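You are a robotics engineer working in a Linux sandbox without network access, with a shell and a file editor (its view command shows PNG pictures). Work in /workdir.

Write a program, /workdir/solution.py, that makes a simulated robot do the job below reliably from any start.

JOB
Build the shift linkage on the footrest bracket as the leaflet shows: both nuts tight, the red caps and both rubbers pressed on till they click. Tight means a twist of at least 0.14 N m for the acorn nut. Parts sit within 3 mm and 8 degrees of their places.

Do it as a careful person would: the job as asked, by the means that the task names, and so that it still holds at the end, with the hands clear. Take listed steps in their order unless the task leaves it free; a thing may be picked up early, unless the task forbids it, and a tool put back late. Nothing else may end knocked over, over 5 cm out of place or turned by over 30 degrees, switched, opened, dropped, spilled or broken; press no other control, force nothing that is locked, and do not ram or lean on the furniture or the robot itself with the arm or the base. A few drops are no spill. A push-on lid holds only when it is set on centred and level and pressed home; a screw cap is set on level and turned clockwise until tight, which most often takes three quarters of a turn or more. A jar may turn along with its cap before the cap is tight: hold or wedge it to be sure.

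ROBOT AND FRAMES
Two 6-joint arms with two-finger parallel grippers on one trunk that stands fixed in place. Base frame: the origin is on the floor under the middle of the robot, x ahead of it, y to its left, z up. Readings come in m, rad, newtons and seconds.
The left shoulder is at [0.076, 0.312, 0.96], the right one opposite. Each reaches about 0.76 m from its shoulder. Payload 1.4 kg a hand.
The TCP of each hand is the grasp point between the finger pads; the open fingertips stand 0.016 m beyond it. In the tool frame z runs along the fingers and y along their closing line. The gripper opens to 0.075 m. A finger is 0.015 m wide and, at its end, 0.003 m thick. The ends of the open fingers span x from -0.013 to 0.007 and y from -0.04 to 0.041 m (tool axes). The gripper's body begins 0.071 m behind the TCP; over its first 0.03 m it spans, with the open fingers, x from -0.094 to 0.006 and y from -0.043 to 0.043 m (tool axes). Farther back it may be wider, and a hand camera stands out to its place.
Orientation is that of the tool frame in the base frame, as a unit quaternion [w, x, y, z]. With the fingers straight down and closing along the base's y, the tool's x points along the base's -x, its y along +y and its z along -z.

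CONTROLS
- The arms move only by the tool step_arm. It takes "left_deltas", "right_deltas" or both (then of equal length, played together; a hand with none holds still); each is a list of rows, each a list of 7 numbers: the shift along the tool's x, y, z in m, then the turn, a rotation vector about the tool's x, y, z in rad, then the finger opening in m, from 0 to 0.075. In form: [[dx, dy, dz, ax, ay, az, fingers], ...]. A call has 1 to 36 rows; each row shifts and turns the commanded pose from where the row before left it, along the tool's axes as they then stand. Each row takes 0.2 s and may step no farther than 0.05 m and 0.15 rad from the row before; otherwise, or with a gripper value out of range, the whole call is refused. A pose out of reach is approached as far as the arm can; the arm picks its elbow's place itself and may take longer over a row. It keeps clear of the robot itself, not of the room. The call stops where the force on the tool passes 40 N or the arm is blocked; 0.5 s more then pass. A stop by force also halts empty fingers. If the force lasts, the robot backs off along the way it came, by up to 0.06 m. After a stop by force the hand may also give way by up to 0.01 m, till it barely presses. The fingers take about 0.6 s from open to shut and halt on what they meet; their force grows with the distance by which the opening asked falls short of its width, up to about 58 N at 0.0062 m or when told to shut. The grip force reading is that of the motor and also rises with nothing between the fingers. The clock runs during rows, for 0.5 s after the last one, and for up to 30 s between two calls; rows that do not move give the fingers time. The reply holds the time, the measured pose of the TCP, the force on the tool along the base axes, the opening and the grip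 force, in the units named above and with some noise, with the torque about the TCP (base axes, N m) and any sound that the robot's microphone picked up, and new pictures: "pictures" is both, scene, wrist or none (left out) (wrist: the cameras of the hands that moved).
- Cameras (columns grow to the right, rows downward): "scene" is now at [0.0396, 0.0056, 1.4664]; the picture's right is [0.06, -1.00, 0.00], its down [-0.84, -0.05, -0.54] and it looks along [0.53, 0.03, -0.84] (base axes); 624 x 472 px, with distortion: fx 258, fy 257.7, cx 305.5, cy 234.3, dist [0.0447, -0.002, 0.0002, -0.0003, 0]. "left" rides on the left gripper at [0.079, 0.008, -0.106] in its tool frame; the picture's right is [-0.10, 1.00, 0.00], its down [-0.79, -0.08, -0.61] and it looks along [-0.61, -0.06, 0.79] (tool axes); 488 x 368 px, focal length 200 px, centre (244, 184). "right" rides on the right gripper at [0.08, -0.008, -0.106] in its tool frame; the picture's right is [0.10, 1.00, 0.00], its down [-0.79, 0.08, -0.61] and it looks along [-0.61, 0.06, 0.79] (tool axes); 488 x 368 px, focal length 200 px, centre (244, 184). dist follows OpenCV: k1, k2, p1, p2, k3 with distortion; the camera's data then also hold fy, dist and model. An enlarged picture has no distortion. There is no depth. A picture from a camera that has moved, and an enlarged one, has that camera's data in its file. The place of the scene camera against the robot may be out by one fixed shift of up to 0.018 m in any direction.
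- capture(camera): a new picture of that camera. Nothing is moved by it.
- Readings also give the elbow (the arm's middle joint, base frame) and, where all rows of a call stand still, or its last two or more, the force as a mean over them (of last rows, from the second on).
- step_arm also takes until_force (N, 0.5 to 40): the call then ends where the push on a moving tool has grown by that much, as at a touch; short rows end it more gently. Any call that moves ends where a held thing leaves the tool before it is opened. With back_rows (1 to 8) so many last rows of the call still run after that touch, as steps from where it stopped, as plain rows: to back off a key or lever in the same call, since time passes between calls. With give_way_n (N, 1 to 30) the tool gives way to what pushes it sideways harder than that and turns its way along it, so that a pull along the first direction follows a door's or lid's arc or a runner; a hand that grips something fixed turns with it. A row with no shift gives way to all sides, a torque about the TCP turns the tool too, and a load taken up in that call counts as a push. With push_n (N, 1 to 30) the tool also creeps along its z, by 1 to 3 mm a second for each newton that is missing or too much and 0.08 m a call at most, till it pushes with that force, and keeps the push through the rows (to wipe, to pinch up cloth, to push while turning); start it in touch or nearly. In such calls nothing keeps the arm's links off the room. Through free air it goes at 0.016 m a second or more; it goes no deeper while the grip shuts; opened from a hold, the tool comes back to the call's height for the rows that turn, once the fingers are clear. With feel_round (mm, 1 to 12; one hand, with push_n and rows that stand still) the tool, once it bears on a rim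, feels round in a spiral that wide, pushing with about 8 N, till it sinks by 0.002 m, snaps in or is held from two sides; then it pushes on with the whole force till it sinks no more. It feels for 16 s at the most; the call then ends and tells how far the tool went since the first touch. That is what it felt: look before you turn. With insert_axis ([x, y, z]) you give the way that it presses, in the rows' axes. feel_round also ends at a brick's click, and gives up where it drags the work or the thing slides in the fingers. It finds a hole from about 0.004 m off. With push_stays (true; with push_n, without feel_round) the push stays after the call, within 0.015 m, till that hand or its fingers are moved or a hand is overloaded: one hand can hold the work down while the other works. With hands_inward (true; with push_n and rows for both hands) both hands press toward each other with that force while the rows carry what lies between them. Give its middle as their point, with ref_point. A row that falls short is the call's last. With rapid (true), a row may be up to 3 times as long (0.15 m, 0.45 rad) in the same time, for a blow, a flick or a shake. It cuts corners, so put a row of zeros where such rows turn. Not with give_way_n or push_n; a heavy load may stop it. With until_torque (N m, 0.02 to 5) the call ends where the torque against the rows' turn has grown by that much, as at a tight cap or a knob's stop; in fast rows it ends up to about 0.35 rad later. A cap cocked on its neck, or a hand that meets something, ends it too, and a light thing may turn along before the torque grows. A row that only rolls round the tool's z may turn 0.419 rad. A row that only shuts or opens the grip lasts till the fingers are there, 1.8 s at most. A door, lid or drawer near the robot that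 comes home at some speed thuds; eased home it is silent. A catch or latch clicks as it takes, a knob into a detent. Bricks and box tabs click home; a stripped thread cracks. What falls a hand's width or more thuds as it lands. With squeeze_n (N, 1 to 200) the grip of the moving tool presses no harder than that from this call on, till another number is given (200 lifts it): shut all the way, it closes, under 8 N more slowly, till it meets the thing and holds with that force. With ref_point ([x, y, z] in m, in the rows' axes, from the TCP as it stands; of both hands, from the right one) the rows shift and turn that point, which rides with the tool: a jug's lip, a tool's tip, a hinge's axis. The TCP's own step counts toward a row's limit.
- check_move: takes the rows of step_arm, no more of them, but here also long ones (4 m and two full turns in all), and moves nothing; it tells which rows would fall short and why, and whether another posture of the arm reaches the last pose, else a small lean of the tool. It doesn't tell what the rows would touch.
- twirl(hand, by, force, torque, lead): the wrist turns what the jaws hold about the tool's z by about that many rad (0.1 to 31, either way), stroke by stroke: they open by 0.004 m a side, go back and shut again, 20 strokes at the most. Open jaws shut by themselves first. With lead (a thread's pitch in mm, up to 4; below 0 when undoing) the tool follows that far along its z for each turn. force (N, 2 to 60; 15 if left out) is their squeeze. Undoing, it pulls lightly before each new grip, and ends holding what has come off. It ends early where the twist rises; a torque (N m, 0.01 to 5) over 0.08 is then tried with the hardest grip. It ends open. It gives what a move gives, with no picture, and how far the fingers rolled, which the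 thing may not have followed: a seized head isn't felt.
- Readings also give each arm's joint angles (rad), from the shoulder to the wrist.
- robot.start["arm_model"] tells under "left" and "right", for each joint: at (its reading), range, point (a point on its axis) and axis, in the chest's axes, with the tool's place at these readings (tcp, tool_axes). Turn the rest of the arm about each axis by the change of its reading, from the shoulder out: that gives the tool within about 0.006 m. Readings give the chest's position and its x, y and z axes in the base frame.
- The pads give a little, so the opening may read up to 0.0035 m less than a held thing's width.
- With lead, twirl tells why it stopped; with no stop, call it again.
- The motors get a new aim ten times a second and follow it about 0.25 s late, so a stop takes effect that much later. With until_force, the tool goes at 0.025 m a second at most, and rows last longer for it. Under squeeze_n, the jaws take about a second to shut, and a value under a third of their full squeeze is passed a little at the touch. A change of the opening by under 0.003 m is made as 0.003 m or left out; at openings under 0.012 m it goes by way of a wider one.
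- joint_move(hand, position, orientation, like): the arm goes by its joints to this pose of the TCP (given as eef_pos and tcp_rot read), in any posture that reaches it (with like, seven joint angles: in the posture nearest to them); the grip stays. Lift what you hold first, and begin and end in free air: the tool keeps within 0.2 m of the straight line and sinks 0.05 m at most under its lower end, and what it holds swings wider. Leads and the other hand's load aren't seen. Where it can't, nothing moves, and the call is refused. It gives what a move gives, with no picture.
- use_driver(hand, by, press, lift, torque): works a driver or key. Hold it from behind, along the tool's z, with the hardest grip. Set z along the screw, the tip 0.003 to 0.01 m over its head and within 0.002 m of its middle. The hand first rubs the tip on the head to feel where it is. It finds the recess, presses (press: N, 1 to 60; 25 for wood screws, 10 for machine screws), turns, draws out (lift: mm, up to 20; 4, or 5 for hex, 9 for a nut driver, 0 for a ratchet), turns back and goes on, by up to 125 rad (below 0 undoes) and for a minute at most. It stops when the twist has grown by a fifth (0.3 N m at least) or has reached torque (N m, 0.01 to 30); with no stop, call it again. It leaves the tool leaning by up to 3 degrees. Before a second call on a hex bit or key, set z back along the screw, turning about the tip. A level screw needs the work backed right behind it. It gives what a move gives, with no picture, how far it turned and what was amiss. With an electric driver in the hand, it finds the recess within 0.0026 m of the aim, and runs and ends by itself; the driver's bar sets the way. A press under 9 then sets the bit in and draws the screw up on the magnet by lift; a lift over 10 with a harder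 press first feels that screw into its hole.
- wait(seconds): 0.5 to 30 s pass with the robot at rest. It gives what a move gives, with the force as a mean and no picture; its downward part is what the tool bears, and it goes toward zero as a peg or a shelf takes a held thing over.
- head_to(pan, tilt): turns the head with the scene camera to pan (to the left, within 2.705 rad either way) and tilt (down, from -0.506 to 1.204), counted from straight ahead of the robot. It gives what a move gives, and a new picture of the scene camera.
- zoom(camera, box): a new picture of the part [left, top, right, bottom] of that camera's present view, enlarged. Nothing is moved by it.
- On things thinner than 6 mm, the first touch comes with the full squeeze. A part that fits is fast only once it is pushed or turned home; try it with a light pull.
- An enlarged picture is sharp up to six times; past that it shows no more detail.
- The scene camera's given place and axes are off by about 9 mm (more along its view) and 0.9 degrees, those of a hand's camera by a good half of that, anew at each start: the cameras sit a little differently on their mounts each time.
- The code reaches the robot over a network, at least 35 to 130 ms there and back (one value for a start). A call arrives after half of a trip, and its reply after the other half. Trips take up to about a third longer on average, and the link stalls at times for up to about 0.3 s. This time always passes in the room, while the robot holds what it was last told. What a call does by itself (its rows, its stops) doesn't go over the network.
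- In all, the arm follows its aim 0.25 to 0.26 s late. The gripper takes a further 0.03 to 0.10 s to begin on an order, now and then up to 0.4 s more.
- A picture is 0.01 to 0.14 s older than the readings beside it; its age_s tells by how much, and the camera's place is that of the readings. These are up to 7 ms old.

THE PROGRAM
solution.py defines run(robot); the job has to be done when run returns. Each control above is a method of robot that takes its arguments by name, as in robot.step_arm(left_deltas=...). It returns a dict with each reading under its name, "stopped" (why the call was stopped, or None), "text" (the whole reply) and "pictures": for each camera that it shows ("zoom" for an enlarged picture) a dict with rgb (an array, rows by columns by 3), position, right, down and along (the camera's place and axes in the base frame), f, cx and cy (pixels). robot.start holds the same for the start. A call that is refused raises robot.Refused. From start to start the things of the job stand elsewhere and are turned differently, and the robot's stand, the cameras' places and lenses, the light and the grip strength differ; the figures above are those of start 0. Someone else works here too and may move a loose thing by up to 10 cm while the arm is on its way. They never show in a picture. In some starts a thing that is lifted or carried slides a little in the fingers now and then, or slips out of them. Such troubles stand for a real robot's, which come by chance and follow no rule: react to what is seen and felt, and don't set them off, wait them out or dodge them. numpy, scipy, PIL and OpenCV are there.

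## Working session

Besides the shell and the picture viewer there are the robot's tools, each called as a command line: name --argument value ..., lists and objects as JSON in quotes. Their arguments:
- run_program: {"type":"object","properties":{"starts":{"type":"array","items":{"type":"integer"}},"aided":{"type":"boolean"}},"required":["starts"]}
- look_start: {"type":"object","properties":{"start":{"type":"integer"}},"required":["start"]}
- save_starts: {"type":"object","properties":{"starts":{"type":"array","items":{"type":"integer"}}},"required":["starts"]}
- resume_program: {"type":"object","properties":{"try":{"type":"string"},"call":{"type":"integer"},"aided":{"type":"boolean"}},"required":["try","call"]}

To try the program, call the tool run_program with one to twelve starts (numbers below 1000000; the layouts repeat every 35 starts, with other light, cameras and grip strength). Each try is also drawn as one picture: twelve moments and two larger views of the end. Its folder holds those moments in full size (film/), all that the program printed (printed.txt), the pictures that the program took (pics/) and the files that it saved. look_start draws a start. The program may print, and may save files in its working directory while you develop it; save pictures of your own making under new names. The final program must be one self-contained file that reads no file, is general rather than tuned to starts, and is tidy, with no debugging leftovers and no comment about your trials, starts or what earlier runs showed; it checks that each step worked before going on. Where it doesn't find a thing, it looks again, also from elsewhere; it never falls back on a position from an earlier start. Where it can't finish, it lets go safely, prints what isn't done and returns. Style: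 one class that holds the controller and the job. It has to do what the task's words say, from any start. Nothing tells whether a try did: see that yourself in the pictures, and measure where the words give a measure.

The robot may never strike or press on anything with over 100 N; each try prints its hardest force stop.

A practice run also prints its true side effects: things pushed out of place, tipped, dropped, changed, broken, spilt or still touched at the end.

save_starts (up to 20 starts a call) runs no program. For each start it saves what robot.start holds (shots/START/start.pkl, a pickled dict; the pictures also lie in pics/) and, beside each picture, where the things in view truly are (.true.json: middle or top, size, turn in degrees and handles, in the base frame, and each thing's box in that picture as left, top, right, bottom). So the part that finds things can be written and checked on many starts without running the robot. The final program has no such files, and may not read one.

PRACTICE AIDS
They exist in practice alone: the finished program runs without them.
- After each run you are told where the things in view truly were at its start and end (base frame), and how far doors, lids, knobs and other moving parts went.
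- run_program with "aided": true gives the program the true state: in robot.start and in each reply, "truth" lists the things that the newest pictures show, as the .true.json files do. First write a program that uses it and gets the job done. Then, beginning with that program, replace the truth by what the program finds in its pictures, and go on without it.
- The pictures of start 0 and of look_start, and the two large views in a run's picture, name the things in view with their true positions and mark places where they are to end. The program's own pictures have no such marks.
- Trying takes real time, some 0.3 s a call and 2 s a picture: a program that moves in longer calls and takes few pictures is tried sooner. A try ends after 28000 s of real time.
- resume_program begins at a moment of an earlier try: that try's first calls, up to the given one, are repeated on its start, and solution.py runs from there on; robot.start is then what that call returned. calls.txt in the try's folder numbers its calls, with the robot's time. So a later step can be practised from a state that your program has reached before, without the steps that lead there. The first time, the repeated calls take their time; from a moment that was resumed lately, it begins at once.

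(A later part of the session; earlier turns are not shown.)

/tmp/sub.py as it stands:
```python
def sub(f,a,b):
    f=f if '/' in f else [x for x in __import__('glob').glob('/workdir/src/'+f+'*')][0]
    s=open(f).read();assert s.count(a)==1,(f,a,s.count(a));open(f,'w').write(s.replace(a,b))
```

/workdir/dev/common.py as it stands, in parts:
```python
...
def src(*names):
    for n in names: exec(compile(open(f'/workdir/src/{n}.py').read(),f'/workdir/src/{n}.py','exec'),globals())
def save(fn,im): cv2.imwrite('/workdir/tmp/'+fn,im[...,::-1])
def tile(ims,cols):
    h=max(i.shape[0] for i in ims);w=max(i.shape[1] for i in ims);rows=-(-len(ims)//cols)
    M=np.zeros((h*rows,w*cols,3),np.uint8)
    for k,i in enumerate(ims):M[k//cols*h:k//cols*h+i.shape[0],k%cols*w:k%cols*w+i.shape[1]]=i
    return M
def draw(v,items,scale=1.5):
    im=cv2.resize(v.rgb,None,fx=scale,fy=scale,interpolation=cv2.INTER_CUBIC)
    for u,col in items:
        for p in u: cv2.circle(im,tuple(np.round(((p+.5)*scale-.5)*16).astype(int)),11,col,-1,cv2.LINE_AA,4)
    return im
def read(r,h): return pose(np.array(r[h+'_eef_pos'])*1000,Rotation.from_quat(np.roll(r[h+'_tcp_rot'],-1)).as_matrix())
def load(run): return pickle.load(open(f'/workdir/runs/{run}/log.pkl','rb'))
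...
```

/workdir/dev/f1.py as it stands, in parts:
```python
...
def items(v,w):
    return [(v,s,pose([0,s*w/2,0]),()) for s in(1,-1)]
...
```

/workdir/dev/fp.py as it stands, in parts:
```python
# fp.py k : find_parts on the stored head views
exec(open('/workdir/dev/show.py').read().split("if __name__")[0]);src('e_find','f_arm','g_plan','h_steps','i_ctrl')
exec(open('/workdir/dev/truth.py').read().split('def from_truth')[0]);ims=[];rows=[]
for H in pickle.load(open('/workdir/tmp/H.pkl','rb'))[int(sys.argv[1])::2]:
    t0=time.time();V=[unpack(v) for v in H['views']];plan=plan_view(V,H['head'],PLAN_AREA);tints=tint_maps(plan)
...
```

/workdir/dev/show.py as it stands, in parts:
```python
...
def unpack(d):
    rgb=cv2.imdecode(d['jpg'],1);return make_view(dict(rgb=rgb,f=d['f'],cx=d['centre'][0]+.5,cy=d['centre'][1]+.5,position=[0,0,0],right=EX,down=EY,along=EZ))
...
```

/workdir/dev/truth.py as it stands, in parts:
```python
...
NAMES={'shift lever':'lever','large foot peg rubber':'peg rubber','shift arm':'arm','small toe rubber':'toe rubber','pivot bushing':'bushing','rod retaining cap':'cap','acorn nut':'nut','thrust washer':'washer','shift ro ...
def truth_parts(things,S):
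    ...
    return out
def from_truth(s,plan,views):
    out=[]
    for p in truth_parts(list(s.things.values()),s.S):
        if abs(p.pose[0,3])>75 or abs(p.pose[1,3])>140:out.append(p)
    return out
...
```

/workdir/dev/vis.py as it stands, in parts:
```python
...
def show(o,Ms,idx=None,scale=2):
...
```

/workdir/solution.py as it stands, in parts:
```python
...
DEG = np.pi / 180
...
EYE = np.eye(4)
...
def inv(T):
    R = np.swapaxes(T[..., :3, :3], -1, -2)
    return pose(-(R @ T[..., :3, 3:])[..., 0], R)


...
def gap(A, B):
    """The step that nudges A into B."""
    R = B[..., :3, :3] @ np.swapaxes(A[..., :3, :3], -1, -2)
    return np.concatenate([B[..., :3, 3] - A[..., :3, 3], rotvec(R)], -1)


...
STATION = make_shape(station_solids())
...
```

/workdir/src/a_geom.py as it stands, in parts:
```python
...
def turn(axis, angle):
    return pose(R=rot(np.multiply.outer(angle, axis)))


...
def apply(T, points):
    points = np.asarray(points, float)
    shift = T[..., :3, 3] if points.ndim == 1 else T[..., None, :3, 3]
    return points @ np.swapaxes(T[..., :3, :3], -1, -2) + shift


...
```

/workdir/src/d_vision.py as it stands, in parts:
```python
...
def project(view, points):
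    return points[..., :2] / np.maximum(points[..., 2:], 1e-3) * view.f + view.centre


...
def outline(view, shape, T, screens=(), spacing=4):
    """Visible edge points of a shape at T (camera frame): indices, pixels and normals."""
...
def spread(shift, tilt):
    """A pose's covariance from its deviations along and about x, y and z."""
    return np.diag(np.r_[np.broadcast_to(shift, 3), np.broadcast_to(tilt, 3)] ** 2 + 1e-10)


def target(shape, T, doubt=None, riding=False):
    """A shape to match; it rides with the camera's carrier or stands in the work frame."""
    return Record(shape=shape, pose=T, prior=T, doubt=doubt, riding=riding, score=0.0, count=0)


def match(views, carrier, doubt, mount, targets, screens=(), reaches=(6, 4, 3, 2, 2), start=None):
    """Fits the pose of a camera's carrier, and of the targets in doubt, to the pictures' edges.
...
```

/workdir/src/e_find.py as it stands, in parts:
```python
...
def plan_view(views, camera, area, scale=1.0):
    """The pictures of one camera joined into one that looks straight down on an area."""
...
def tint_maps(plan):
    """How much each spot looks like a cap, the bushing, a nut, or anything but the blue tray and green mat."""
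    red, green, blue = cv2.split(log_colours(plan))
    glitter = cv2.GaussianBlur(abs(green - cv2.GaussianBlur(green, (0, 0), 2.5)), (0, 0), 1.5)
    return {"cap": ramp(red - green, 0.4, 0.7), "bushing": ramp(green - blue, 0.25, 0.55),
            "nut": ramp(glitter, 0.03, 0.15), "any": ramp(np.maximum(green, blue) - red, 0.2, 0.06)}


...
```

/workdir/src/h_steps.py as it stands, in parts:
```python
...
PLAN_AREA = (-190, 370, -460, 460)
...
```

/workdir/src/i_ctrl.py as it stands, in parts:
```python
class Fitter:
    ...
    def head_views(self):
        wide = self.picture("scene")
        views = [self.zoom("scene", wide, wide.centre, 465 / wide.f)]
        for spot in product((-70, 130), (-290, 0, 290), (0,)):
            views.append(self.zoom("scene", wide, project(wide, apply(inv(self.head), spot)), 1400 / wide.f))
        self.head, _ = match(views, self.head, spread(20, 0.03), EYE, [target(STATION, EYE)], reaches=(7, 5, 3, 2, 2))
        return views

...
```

```bash
cd /workdir; export OMP_NUM_THREADS=1; python3 dev/fp.py 0 > tmp/o0 & python3 dev/fp.py 1 > tmp/o1; wait; cat tmp/o0 tmp/o1; cat dev/show.py dev/sub.py dev/lg.py; ls runs
```

```text
_start1 11 5s rod 0.84 was 1.08 cap 1.81 cap 1.79(3mm 0) bus 1.73 lev 1.58 peg 1.07(6mm 175) arm 1.30 toe 1.68(3mm 1) nut 1.53 nut 1.43(5mm 0)
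_start3 11 5s rod 0.79 was 0.50 cap 1.75 cap 1.41(4mm 0) bus 1.64(5mm 0) lev 1.44(3mm -0) peg 1.64(3mm 0) arm 1.35 toe 1.51 nut 1.39(3mm -3) nut 1.48
start13 11 5s rod 0.87 was 0.94 cap 1.87 cap 1.40 bus 1.64 lev 1.48 peg 1.46 arm 1.45 toe 0.98(6mm 1) nut 1.41 nut 1.49
start15 10 6s was 1.07 cap 1.83(10mm 0) cap 1.36(7mm 0) bus 1.80 lev 1.44(4mm -0) peg 1.38(7mm 180) arm 1.47(4mm 1) toe 1.42(6mm 0) nut 1.61 nut 0.87(286mm 8)
_start5 11 5s rod 0.95 was 1.15 cap 1.84 cap 1.82 bus 1.59 lev 1.53 peg 1.39(2mm 180) arm 1.44 toe 1.22 nut 1.54 nut 1.53
_start8 11 5s rod 0.91 was 1.11 cap 1.83(3mm 0) cap 1.76(4mm 0) bus 1.81 lev 1.45 peg 1.51(5mm 0) arm 1.47 toe 1.53(3mm 0) nut 1.65 nut 1.57(4mm -2)
_start1 11 1s toe 1.68
_start2 11 5s rod 1.07 was 1.17 cap 1.65 cap 1.44 bus 1.86 lev 1.56 peg 1.18(10mm 179) arm 1.54 toe 1.57 nut 1.47 nut 1.47
start11 11 5s rod 0.97 was 1.15 cap 1.77 cap 1.75 bus 1.81 lev 0.95(8mm 1) peg 1.59 arm 1.42 toe 1.52(0mm 180) nut 1.56 nut 1.54
start14 11 5s rod 0.93 cap 1.78 cap 1.41(4mm 0) bus 1.63(3mm 0) lev 1.43(4mm -0) peg 1.34(4mm 0) arm 1.48 toe 1.62 was 0.85(329mm 0) nut 1.59(3mm -2) nut 1.59(3mm 0)
start17 11 5s rod 0.97 was 1.09 cap 1.86 cap 1.82 bus 1.74 lev 1.59 peg 1.58 arm 1.46 toe 1.09(7mm 175) nut 1.57 nut 1.60
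_start6 11 5s rod 0.99 was 1.07 cap 1.79 cap 1.72(4mm 0) bus 1.71 lev 1.55 peg 1.62 arm 1.53 toe 1.42 nut 1.59 nut 1.56(3mm -1)
_start1 11 2s rod 0.87 cap 1.84 cap 1.81 peg 0.97(2mm 172) toe 1.70
exec(open('/workdir/dev/common.py').read());src('c_parts')
def unpack(d):
    rgb=cv2.imdecode(d['jpg'],1);return make_view(dict(rgb=rgb,f=d['f'],cx=d['centre'][0]+.5,cy=d['centre'][1]+.5,position=[0,0,0],right=EX,down=EY,along=EZ))
def shape_of(k):return STATION if k=='station' else KINDS[k].shape
def overlay(l,vi,scale=1.25,dots=True):
    v=unpack(l['views'][vi]);M=l['mount'];C=moved(hand_screens(l['width']),inv(M))
    P=[(shape_of(k),inv(M if r else l['T']@M)@T,r) for k,T,r,_ in l['targets']]
    it=[(outline(v,s,T,C+[(a,b,.15) for a,b,_ in P if b is not T],spacing=6)[1],(255,0,255) if r else(0,255,0) if s is STATION else(0,255,255)) for s,T,r in P]
    im=draw(v,it if dots else [],scale);cv2.putText(im,str(l['n']),(4,16),0,.6,(255,255,0),2);return im
if __name__=='__main__':
    L=pickle.load(open(f'/workdir/runs/{sys.argv[1]}/looks.pkl','rb'));ims=[]
    for a in sys.argv[2:]:
        n=int(a.strip('wr'));l=min(L,key=lambda l:abs(l['n']-n));ims.append(overlay(l,0 if 'w' in a else -1,1.25 if len(sys.argv)>6 else 1.6,'r' not in a))
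    save('a.png',tile(ims,3 if len(ims)>4 else min(2,len(ims))))
def sub(f,a,b):
    f=f if '/' in f else [x for x in __import__('glob').glob('/workdir/src/'+f+'*')][0]
    s=open(f).read();assert s.count(a)==1,(f,a,s.count(a));open(f,'w').write(s.replace(a,b))
import sys,re
run=sys.argv[1];a=int(sys.argv[2]);b=int(sys.argv[3]) if len(sys.argv)>3 else 10**9
import glob
for l in open(sorted(glob.glob(f'/workdir/runs/{run}*/log.txt'))[0]):
    m=re.match(r' *(\d+) ',l)
    if m and a<=int(m[1])<=b:
        l=re.sub(r' +',' ',l.strip());l=l.replace('-0.0 ','0 ').replace('-0.0]','0]').replace('[0.0 ','[0 ').replace(' 0.0 ',' 0 ').replace(' 0.0]',' 0]')
        if 'T' not in sys.argv[4:]:l=re.sub(r' T \[[^\]]*\]','',l)
        print(l[:260])
002_start0
003_start0
004_start0
005_start0
006_start1
006_start2
006_start3
007_start11
007_start13
007_start14
007_start15
007_start17
007_start5
007_start6
007_start8
008_start0
009_start0
009_start17
010_start0
011_start1
012_start1
013_start1
014_start1
015_start1
016_start1
017_start1
018_start1
019_start1
020_start1
021_start1
022_start1
023_start1
024_start1
025_start1
026_start1
027_start1
028_start1
029_start1
030_start1
031_start1
032_start1
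033_start1
034_start1
035_start1
036_start1
037_start7
038_start1
039_start1
040_start1
old0
old1
```

View /workdir/tmp/a.png

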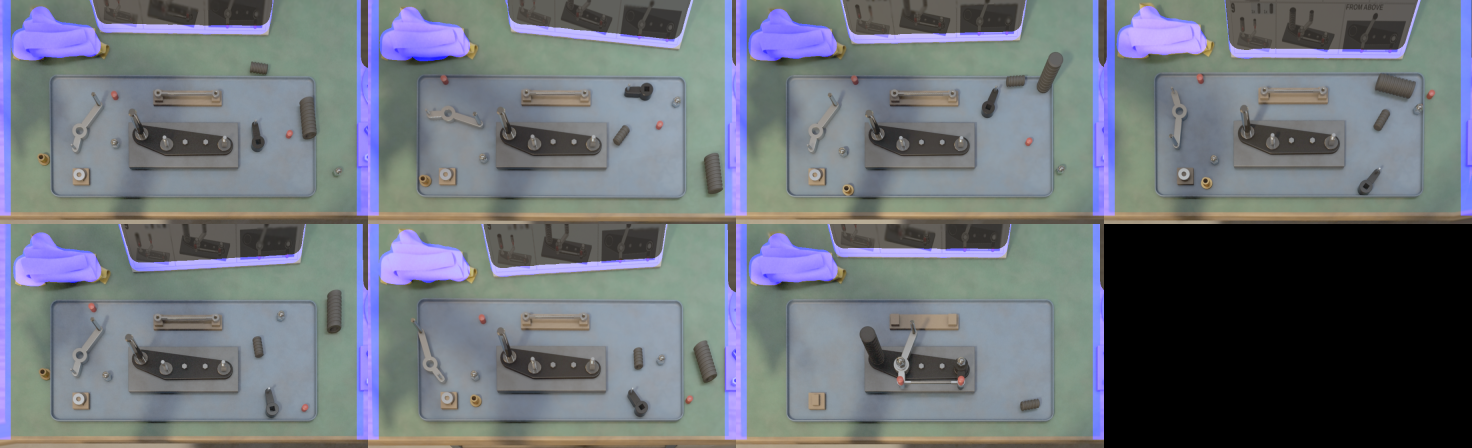

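```bash
cd /workdir; export OMP_NUM_THREADS=1; cat dev/common.py; cat > dev/h2.py <<'E'
exec(open('/workdir/dev/show.py').read().split("if __name__")[0]);src('e_find','f_arm','g_plan','h_steps','i_ctrl')
HH=pickle.load(open('/workdir/tmp/H.pkl','rb'))
for H in HH:
    V=[unpack(v) for v in H['views']];t=target(STATION,EYE)
    T,_=match(V,H['head'],spread(20,.03),EYE,[t],reaches=(7,5,3,2,2))
    print(H['name'],len(V),[int(v.f) for v in V],round(t.score,2),t.count,gap(H['head'],T)/np.repeat((1,DEG),3),H['head'][:3,3])
    H['head']=T
pickle.dump(HH,open('/workdir/tmp/H.pkl','wb'))
E
python3 dev/h2.py
```

```text
import sys,pickle,glob,os,time,warnings
import numpy as np
np.set_printoptions(suppress=True,precision=2,linewidth=200)
def src(*names):
    for n in names: exec(compile(open(f'/workdir/src/{n}.py').read(),f'/workdir/src/{n}.py','exec'),globals())
def save(fn,im): cv2.imwrite('/workdir/tmp/'+fn,im[...,::-1])
def tile(ims,cols):
    h=max(i.shape[0] for i in ims);w=max(i.shape[1] for i in ims);rows=-(-len(ims)//cols)
    M=np.zeros((h*rows,w*cols,3),np.uint8)
    for k,i in enumerate(ims):M[k//cols*h:k//cols*h+i.shape[0],k%cols*w:k%cols*w+i.shape[1]]=i
    return M
def draw(v,items,scale=1.5):
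    im=cv2.resize(v.rgb,None,fx=scale,fy=scale,interpolation=cv2.INTER_CUBIC)
    for u,col in items:
        for p in u: cv2.circle(im,tuple(np.round(((p+.5)*scale-.5)*16).astype(int)),11,col,-1,cv2.LINE_AA,4)
    return im
def read(r,h): return pose(np.array(r[h+'_eef_pos'])*1000,Rotation.from_quat(np.roll(r[h+'_tcp_rot'],-1)).as_matrix())
def load(run): return pickle.load(open(f'/workdir/runs/{run}/log.pkl','rb'))
src('a_geom','b_shape','d_vision')
def plot(*ys,title='',size=(700,150)):
    im=np.full((size[1],size[0],3),255,np.uint8);lo=min(np.nanmin(y) for y in ys);hi=max(np.nanmax(y) for y in ys)+1e-9
    Y=lambda y:size[1]-8-(y-lo)/(hi-lo)*(size[1]-16)
    if lo<0<hi:cv2.line(im,(0,int(Y(0))),(size[0],int(Y(0))),(200,200,200))
    for y,c in zip(ys,[(0,0,220),(230,0,0),(0,150,0),(0,0,0),(200,120,0),(160,0,160)]):
        P=np.c_[np.linspace(45,size[0]-4,len(y)),Y(np.nan_to_num(np.array(y,float)))].round().astype(np.int32);cv2.polylines(im,[P],False,c,1,cv2.LINE_AA)
        for p in P:cv2.circle(im,tuple(p),1,c,-1)
    for t,o in((f'{hi:.2f}',(0,12)),(f'{lo:.2f}',(0,size[1]-4)),(title,(0,size[1]//2))):cv2.putText(im,t,o,0,.4,(0,0,0),1,cv2.LINE_AA)
    im[-1]=0;return im

def station_of(r):
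    for t in r['truth']:
        if t['name']=='washer rest':return np.array(t['centre'])*1000-[-75,255,7]
        if t['name']=='shift rod':return np.array(t['centre'])*1000-[120,-10,20]
006_start1 7 [468, 1405, 1402, 1402, 1398, 1397, 1398] 0.77 5868 [ 1.3   9.37  7.03 -0.66  0.3  -0.23] [-389.02  -85.64  717.58]
006_start2 7 [468, 1403, 1402, 1402, 1398, 1396, 1400] 0.77 6066 [-3.66  3.95 -2.13 -0.21 -0.31 -0.11] [-420.59 -129.95  731.48]
006_start3 7 [468, 1405, 1402, 1401, 1399, 1400, 1401] 0.79 6083 [-2.66  3.99 -6.58 -0.39 -0.42  0.09] [-408.68  -64.16  735.27]
007_start11 7 [468, 1402, 1400, 1402, 1398, 1399, 1402] 0.78 6102 [-3.11 -3.41 -1.34  0.2  -0.25  0.12] [-425.65 -163.55  743.88]
007_start13 7 [468, 1405, 1403, 1403, 1399, 1398, 1399] 0.8 5816 [-4.83  4.28 -2.25 -0.26 -0.36 -0.07] [-370.96  -75.27  733.89]
007_start14 7 [468, 1403, 1400, 1400, 1397, 1397, 1399] 0.77 5976 [ 2.22  4.96 -2.53 -0.48  0.01  0.13] [-427.11  -84.13  726.85]
007_start15 7 [468, 1406, 1403, 1399, 1400, 1398, 1399] 0.5 5918 [-6.71  0.46 -8.77  0.04 -0.61  0.01] [-432.62   36.72  731.13]
007_start17 7 [468, 1405, 1399, 1400, 1400, 1400, 1400] 0.76 6070 [-2.81 -4.57 -0.31  0.25 -0.19  0.18] [-474.42  -11.21  728.23]
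007_start5 7 [468, 1404, 1404, 1405, 1399, 1398, 1401] 0.81 5878 [-5.66 -1.31 -2.58  0.08 -0.45  0.06] [-366.81 -131.58  723.88]
007_start6 7 [468, 1402, 1399, 1398, 1399, 1400, 1401] 0.76 5973 [ 7.85 -0.33  5.85 -0.18  0.61  0.28] [-481.5   -11.27  745.61]
007_start8 7 [468, 1401, 1398, 1398, 1398, 1399, 1401] 0.67 6197 [ 1.28  3.8   4.44 -0.36  0.19  0.04] [-474.95  -78.94  729.85]
038_start1 7 [469, 1405, 1403, 1401, 1399, 1398, 1398] 0.78 5950 [-0.03  0.04  0.   -0.   -0.   -0.  ] [-387.98  -75.41  727.69]
040_start1 7 [469, 1404, 1403, 1401, 1399, 1398, 1399] 0.75 5933 [ 0.03 -0.02  0.01  0.    0.    0.  ] [-388.    -75.18  727.82]
```

```bash
cd /workdir; export OMP_NUM_THREADS=1; python3 dev/h2.py; python3 dev/fp.py 0 > tmp/o0 & python3 dev/fp.py 1 > tmp/o1; wait; cat tmp/o0 tmp/o1
```

```text
006_start1 7 [468, 1405, 1402, 1402, 1398, 1397, 1398] 0.82 5862 [ 0.85  2.36  3.41 -0.19  0.16 -0.07] [-387.72  -76.27  724.61]
006_start2 7 [468, 1403, 1402, 1402, 1398, 1396, 1400] 0.77 6065 [-0.   -0.02 -0.    0.   -0.    0.  ] [-424.25 -126.    729.35]
006_start3 7 [468, 1405, 1402, 1401, 1399, 1400, 1401] 0.78 6088 [ 0.54 -0.59  0.03  0.03  0.03  0.02] [-411.34  -60.17  728.68]
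007_start11 7 [468, 1402, 1400, 1402, 1398, 1399, 1402] 0.78 6102 [ 0.01 -0.01  0.    0.    0.    0.  ] [-428.75 -166.96  742.55]
007_start13 7 [468, 1405, 1403, 1403, 1399, 1398, 1399] 0.8 5814 [-0.    0.   -0.01  0.   -0.   -0.  ] [-375.79  -70.99  731.64]
007_start14 7 [468, 1403, 1400, 1400, 1397, 1397, 1399] 0.78 6013 [-0.01  1.06 -1.23 -0.06 -0.05 -0.05] [-424.89  -79.18  724.33]
007_start15 7 [468, 1406, 1403, 1399, 1400, 1398, 1399] 0.53 5924 [-1.15 -2.96 -2.52  0.18 -0.15  0.09] [-439.34   37.18  722.36]
007_start17 7 [468, 1405, 1399, 1400, 1400, 1400, 1400] 0.76 6072 [ 0.01  0.01  0.02 -0.    0.   -0.  ] [-477.23  -15.78  727.93]
007_start5 7 [468, 1404, 1404, 1405, 1399, 1398, 1401] 0.82 5883 [-0.01 -0.01  0.   -0.   -0.    0.  ] [-372.47 -132.89  721.31]
007_start6 7 [468, 1402, 1399, 1398, 1399, 1400, 1401] 0.76 5979 [-0.02 -0.01 -0.01  0.   -0.    0.  ] [-473.64  -11.59  751.46]
007_start8 7 [468, 1401, 1398, 1398, 1398, 1399, 1401] 0.76 6161 [ 0.7   9.42  4.41 -0.48  0.21 -0.45] [-473.66  -75.14  734.3 ]
038_start1 7 [469, 1405, 1403, 1401, 1399, 1398, 1398] 0.78 5952 [-0.    0.02 -0.   -0.   -0.   -0.  ] [-388.01  -75.37  727.69]
040_start1 7 [469, 1404, 1403, 1401, 1399, 1398, 1399] 0.75 5934 [-0.    0.01  0.   -0.    0.   -0.  ] [-387.98  -75.2   727.82]
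_start1 11 5s rod 0.86 was 1.09 cap 1.83 cap 1.79 bus 1.73 lev 1.58 peg 0.97(2mm 8) arm 1.39 toe 1.72 nut 1.55 nut 1.51
_start3 11 5s rod 0.85 was 1.03 cap 1.75 cap 1.46 bus 1.74 lev 1.52 peg 1.63 arm 1.33 toe 1.34(2mm 180) nut 1.36 nut 1.48
start13 11 5s rod 0.85 was 0.92 cap 1.86 cap 1.40 bus 1.62 lev 1.49 peg 1.47 arm 1.46 toe 0.96(280mm 86) nut 1.36 nut 1.49
start15 10 6s was 1.02 cap 1.83(6mm 0) cap 1.37(7mm 0) bus 1.81 lev 1.43(3mm -1) peg 1.46(5mm 180) arm 0.94(4mm -0) toe 1.43(3mm 0) nut 1.67 nut 0.77(4mm -11)
_start5 11 5s rod 0.95 was 1.15 cap 1.86 cap 1.76 bus 1.62 lev 1.52 peg 1.38(1mm 179) arm 1.43 toe 1.29 nut 1.55 nut 1.55
_start8 11 5s rod 0.92 was 1.13 cap 1.84 cap 1.81 bus 1.81 lev 1.51 peg 1.58 arm 1.56 toe 1.54 nut 1.63 nut 1.53
_start1 11 1s toe 1.68
_start2 11 5s rod 1.05 was 1.18 cap 1.65 cap 1.42 bus 1.84 lev 1.57 peg 1.18(9mm 1) arm 1.55 toe 1.60 nut 1.50 nut 1.47
start11 11 5s rod 0.96 was 1.14 cap 1.79 cap 1.75 bus 1.82 lev 0.94(750mm 172) peg 1.33(2mm 179) arm 1.43 toe 1.57(1mm 180) nut 1.54 nut 1.52
start14 11 5s rod 1.06 was 1.15 cap 1.78 cap 1.49 bus 1.61 lev 1.54 peg 1.37(2mm 180) arm 1.50 toe 1.63 nut 1.60 nut 1.57
start17 11 5s rod 0.99 was 1.08 cap 1.86 cap 1.82 bus 1.72 lev 1.57 peg 1.58 arm 1.44 toe 1.03(286mm 90) nut 1.55 nut 1.59
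_start6 11 5s rod 1.01 was 1.11 cap 1.80 cap 1.67 bus 1.72 lev 1.56 peg 1.61 arm 1.54 toe 1.40 nut 1.52 nut 1.43(1mm -7)
_start1 11 2s rod 0.86 cap 1.84 cap 1.81 peg 0.97(2mm 172) toe 1.70
```

```bash
cd /workdir; export OMP_NUM_THREADS=1; cat > dev/h3.py <<'E'
exec(open('/workdir/dev/show.py').read().split("if __name__")[0]);src('e_find','f_arm','g_plan','h_steps','i_ctrl')
HH=pickle.load(open('/workdir/tmp/H.pkl','rb'))[:11]
rng=np.random.default_rng(1)
for H in HH[int(sys.argv[1])::2]:
    V=[unpack(v) for v in H['views']];o=[]
    t=target(STATION,EYE);T0,_=match(V[:1],H['head'],spread(200,.3),EYE,[t],reaches=(7,5,3,2));o.append(f'wide {t.score:.2f} {gap(H["head"],T0)[:3]}')
    for R in [(7,5,3,2,2),(16,12,9,7,5,3,2),(24,18,14,11,8,6,4,3,2)]:
        sc=[];t0=time.time()
        for k in range(4):
            G=turn(rng.normal(size=3),0.5*DEG*(k>0))@T0;G[2,3]+=rng.normal()*5*(k>0)
            T,_=match(V,G,spread(20,.03),EYE,[t],reaches=R);sc.append(t.score)
        o.append(f'{np.array(sc)} {(time.time()-t0)/4:.1f}s')
    print(H['name'],*o,flush=True)
E
python3 dev/h3.py 0 > tmp/o0 & python3 dev/h3.py 1 > tmp/o1; wait; cat tmp/o0 tmp/o1
```

```text
006_start1 wide 0.82 [-1.    1.74 -0.22] [0.84 0.84 0.84 0.84] 0.4s [0.83 0.84 0.84 0.81] 0.6s [0.83 0.83 0.83 0.83] 0.8s
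006_start3 wide 0.79 [-0.72  1.32 -0.3 ] [0.78 0.63 0.77 0.37] 0.4s [0.78 0.78 0.78 0.78] 0.6s [0.78 0.78 0.78 0.78] 0.8s
007_start13 wide 0.87 [1.24 3.67 3.2 ] [0.84 0.84 0.44 0.77] 0.4s [0.81 0.81 0.81 0.81] 0.6s [0.81 0.81 0.81 0.81] 0.8s
007_start15 wide 0.80 [22.27  0.42 14.52] [0.81 0.77 0.45 0.78] 0.4s [0.82 0.81 0.81 0.81] 0.6s [0.81 0.81 0.81 0.81] 0.8s
007_start5 wide 0.85 [0.73 4.03 4.17] [0.84 0.54 0.58 0.44] 0.3s [0.82 0.82 0.82 0.82] 0.6s [0.82 0.82 0.82 0.82] 0.8s
007_start8 wide 0.79 [-1.25  2.94  3.05] [0.76 0.48 0.76 0.76] 0.4s [0.76 0.76 0.76 0.76] 0.6s [0.76 0.76 0.76 0.76] 0.8s
006_start2 wide 0.84 [-1.11  3.03  3.32] [0.79 0.8  0.8  0.8 ] 0.4s [0.77 0.8  0.8  0.77] 0.6s [0.77 0.77 0.77 0.77] 0.8s
007_start11 wide 0.77 [-1.18  4.35  4.47] [0.82 0.44 0.81 0.47] 0.4s [0.82 0.82 0.82 0.82] 0.6s [0.82 0.82 0.82 0.82] 0.8s
007_start14 wide 0.83 [-1.81  1.01 -1.25] [0.78 0.77 0.46 0.67] 0.4s [0.77 0.77 0.77 0.77] 0.6s [0.77 0.77 0.77 0.77] 0.8s
007_start17 wide 0.82 [-1.75  3.97  1.55] [0.74 0.76 0.52 0.76] 0.4s [0.74 0.74 0.74 0.74] 0.6s [0.74 0.74 0.74 0.74] 0.8s
007_start6 wide 0.81 [-1.71  0.66 -1.68] [0.76 0.47 0.6  0.48] 0.4s [0.76 0.77 0.76 0.76] 0.6s [0.77 0.76 0.76 0.76] 0.8s
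```

```bash
cd /workdir; export OMP_NUM_THREADS=1; python3 - <<'E'
exec(open('dev/sub.py').read())
sub('i_',"reaches=(7, 5, 3, 2, 2))\n        return views","reaches=(20, 15, 11, 8, 5, 3, 2))\n        return views")
sub('dev/h2.py',"T,_=match(V,H['head'],spread(20,.03),EYE,[t],reaches=(7,5,3,2,2))","T,_=match(V[:1],H['head'],spread(200,.3),EYE,[t],reaches=(7,5,3,2));T,_=match(V,T,spread(20,.03),EYE,[t],reaches=(20,15,11,8,5,3,2))")
E
python3 dev/h2.py | cut -c1-12,56-; python3 dev/fp.py 0 > tmp/o0 & python3 dev/fp.py 1 > tmp/o1; wait; cat tmp/o0 tmp/o1
```

```text
006_start1 70.81 5875 [-0.18 -0.52 -0.6   0.04 -0.03  0.02] [-386.87  -73.9   728.01]
006_start2 70.77 6060 [ 0.01 -0.07  0.    0.    0.    0.  ] [-424.25 -126.01  729.35]
006_start3 70.78 6094 [-0.09 -0.   -0.04  0.   -0.01 -0.  ] [-410.8   -60.76  728.71]
007_start11  0.82 6099 [-0.62  2.25  4.52 -0.19  0.13 -0.12] [-428.75 -166.97  742.55]
007_start13  0.81 5829 [-0.03 -0.01  0.08 -0.    0.    0.  ] [-375.79  -70.99  731.64]
007_start14  0.77 6014 [ 0.09  0.07  0.05 -0.    0.01 -0.01] [-424.9   -78.11  723.1 ]
007_start15  0.81 5910 [22.33 -1.15 15.04  0.06  1.89  0.06] [-440.49   34.23  719.84]
007_start17  0.74 6083 [-0.08  3.31  3.24 -0.19  0.12 -0.14] [-477.21  -15.76  727.94]
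007_start5 70.82 5881 [-0.04  0.05  0.04 -0.   -0.   -0.  ] [-372.48 -132.9   721.31]
007_start6 70.76 5975 [ 0.07  0.15  0.03 -0.01  0.   -0.01] [-473.66  -11.6   751.45]
007_start8 70.76 6138 [ 0.15  3.11  3.99 -0.2   0.16 -0.13] [-472.97  -65.72  738.7 ]
038_start1 70.76 5985 [ 0.56 -1.06 -0.54  0.07  0.01  0.03] [-388.02  -75.35  727.69]
040_start1 70.74 5972 [ 0.18 -4.31 -3.11  0.29 -0.1   0.13] [-387.98  -75.19  727.83]
_start1 11 5s rod 0.87 was 1.08 cap 1.84 cap 1.80 bus 1.73 lev 1.58 peg 0.96(2mm 8) arm 1.39 toe 1.71 nut 1.55 nut 1.50
_start3 11 5s rod 0.86 was 1.03 cap 1.76 cap 1.46 bus 1.73 lev 1.52 peg 1.63 arm 1.34 toe 1.34(2mm 180) nut 1.36 nut 1.48
start13 11 5s rod 0.85 was 0.92 cap 1.86 cap 1.40 bus 1.60 lev 1.49 peg 1.46 arm 1.46 toe 0.94(280mm 86) nut 1.34 nut 1.49
start15 11 5s rod 0.82 was 1.05 cap 1.83 cap 1.57 bus 1.78 lev 1.60 peg 1.57 arm 1.43 toe 1.46 nut 1.64 nut 0.85(2mm -10)
_start5 11 5s rod 0.95 was 1.15 cap 1.86 cap 1.76 bus 1.62 lev 1.52 peg 1.39(1mm 179) arm 1.43 toe 1.30 nut 1.55 nut 1.54
_start8 11 5s rod 0.93 was 1.10 cap 1.84 cap 1.83 bus 1.82 lev 1.51 peg 1.58 arm 1.56 toe 1.54 nut 1.64 nut 1.55
_start1 11 1s toe 1.67
_start2 11 5s rod 1.06 was 1.18 cap 1.65 cap 1.42 bus 1.84 lev 1.57 peg 1.19(9mm 1) arm 1.55 toe 1.60 nut 1.50 nut 1.47
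start11 11 5s rod 0.92 was 1.15 cap 1.77 cap 1.76 bus 1.83 lev 0.93(9mm 1) peg 1.57 arm 1.47 toe 1.54(1mm 180) nut 1.56 nut 1.54
start14 11 5s rod 1.06 was 1.14 cap 1.78 cap 1.49 bus 1.61 lev 1.54 peg 1.37(2mm 180) arm 1.50 toe 1.63 nut 1.59 nut 1.57
start17 11 5s rod 0.99 was 1.06 cap 1.85 cap 1.84 bus 1.70 lev 1.58 peg 1.58 arm 1.43 toe 0.97(8mm 171) nut 1.55 nut 1.62
_start6 11 5s rod 1.01 was 1.11 cap 1.81 cap 1.66 bus 1.72 lev 1.56 peg 1.61 arm 1.54 toe 1.40 nut 1.51 nut 1.44(1mm -6)
_start1 11 2s rod 0.87 cap 1.84 cap 1.80 peg 0.95(3mm 171) toe 1.71
```

```bash
cd /workdir; export OMP_NUM_THREADS=1; cat > dev/h4.py <<'E'
exec(open('/workdir/dev/show.py').read().split("if __name__")[0]);src('e_find','f_arm','g_plan','h_steps','i_ctrl')
exec(open('/workdir/dev/truth.py').read().split('def from_truth')[0]);ims=[]
HH={H['name']:H for H in pickle.load(open('/workdir/tmp/H.pkl','rb'))}
for name,kind,*_ in [a.split(':') for a in sys.argv[1:]]:
    H=[h for n,h in HH.items() if n.endswith('start'+name)][0];V=[unpack(v) for v in H['views']];plan=plan_view(V,H['head'],PLAN_AREA);tints=tint_maps(plan)
    ts=[t for t in H['things'] if t['name'] in NAMES and NAMES[t['name']].startswith(kind)];t=ts[int(_[0]) if _ else 0]
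    p=truth_parts([t],H['S'])[0];print(name,kind,np.array(t['centre'])*1000-H['S'],t['tilt'],t['yaw'],t.get('size'))
    C=inv(H['head'])@p.pose;m=apply(C,p.shape.points.mean(0));v=max(V[1:],key=lambda v:len(outline(v,p.shape,C)[0])-.01*np.linalg.norm(project(v,m)-v.size/2))
    u=project(v,m);im=draw(v,[(outline(v,p.shape,C,spacing=7)[1],(255,0,255))],2);im=cv2.getRectSubPix(im,(360,360),tuple(map(float,u*2)))
    u=project(plan,apply(inv(plan.pose)@p.pose,p.shape.points.mean(0)));tt=cv2.resize(cv2.getRectSubPix(np.rot90(tints.get(p.kind,tints['any']),0).copy(),(120,120),tuple(map(float,u))),None,fx=1.5,fy=1.5)
    ims.append(np.vstack([im,np.pad(np.repeat((np.rot90(tt)*255).astype(np.uint8)[...,None],3,2),((0,0),(0,180),(0,0)))]))
save('a.png',tile(ims,4))
E
python3 dev/h4.py 1:peg 13:toe 15:nut:0 15:nut:1 2:peg 11:lever 17:toe 3:toe
```

```text
1 peg [  65. -308.   16.] 90 95.0 [0.034, 0.032, 0.087]
13 toe [ 160. -236.   10.] 90 -176.0 [0.022, 0.021, 0.043]
15 nut [-36. 183.   9.] 0 -94.0 [0.019, 0.022, 0.019]
15 nut [  86. -315.    9.] 0 -17.0 [0.019, 0.022, 0.019]
2 peg [ 148. -259.   16.] 90 -2.0 [0.034, 0.032, 0.087]
11 lever [ 40. 297.  24.] 0 104.0 [0.056, 0.136, 0.048]
17 toe [ 160. -187.   10.] 90 -180.0 [0.022, 0.021, 0.043]
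3 toe [  25. -170.   10.] 90 -126.0 [0.022, 0.021, 0.043]
```

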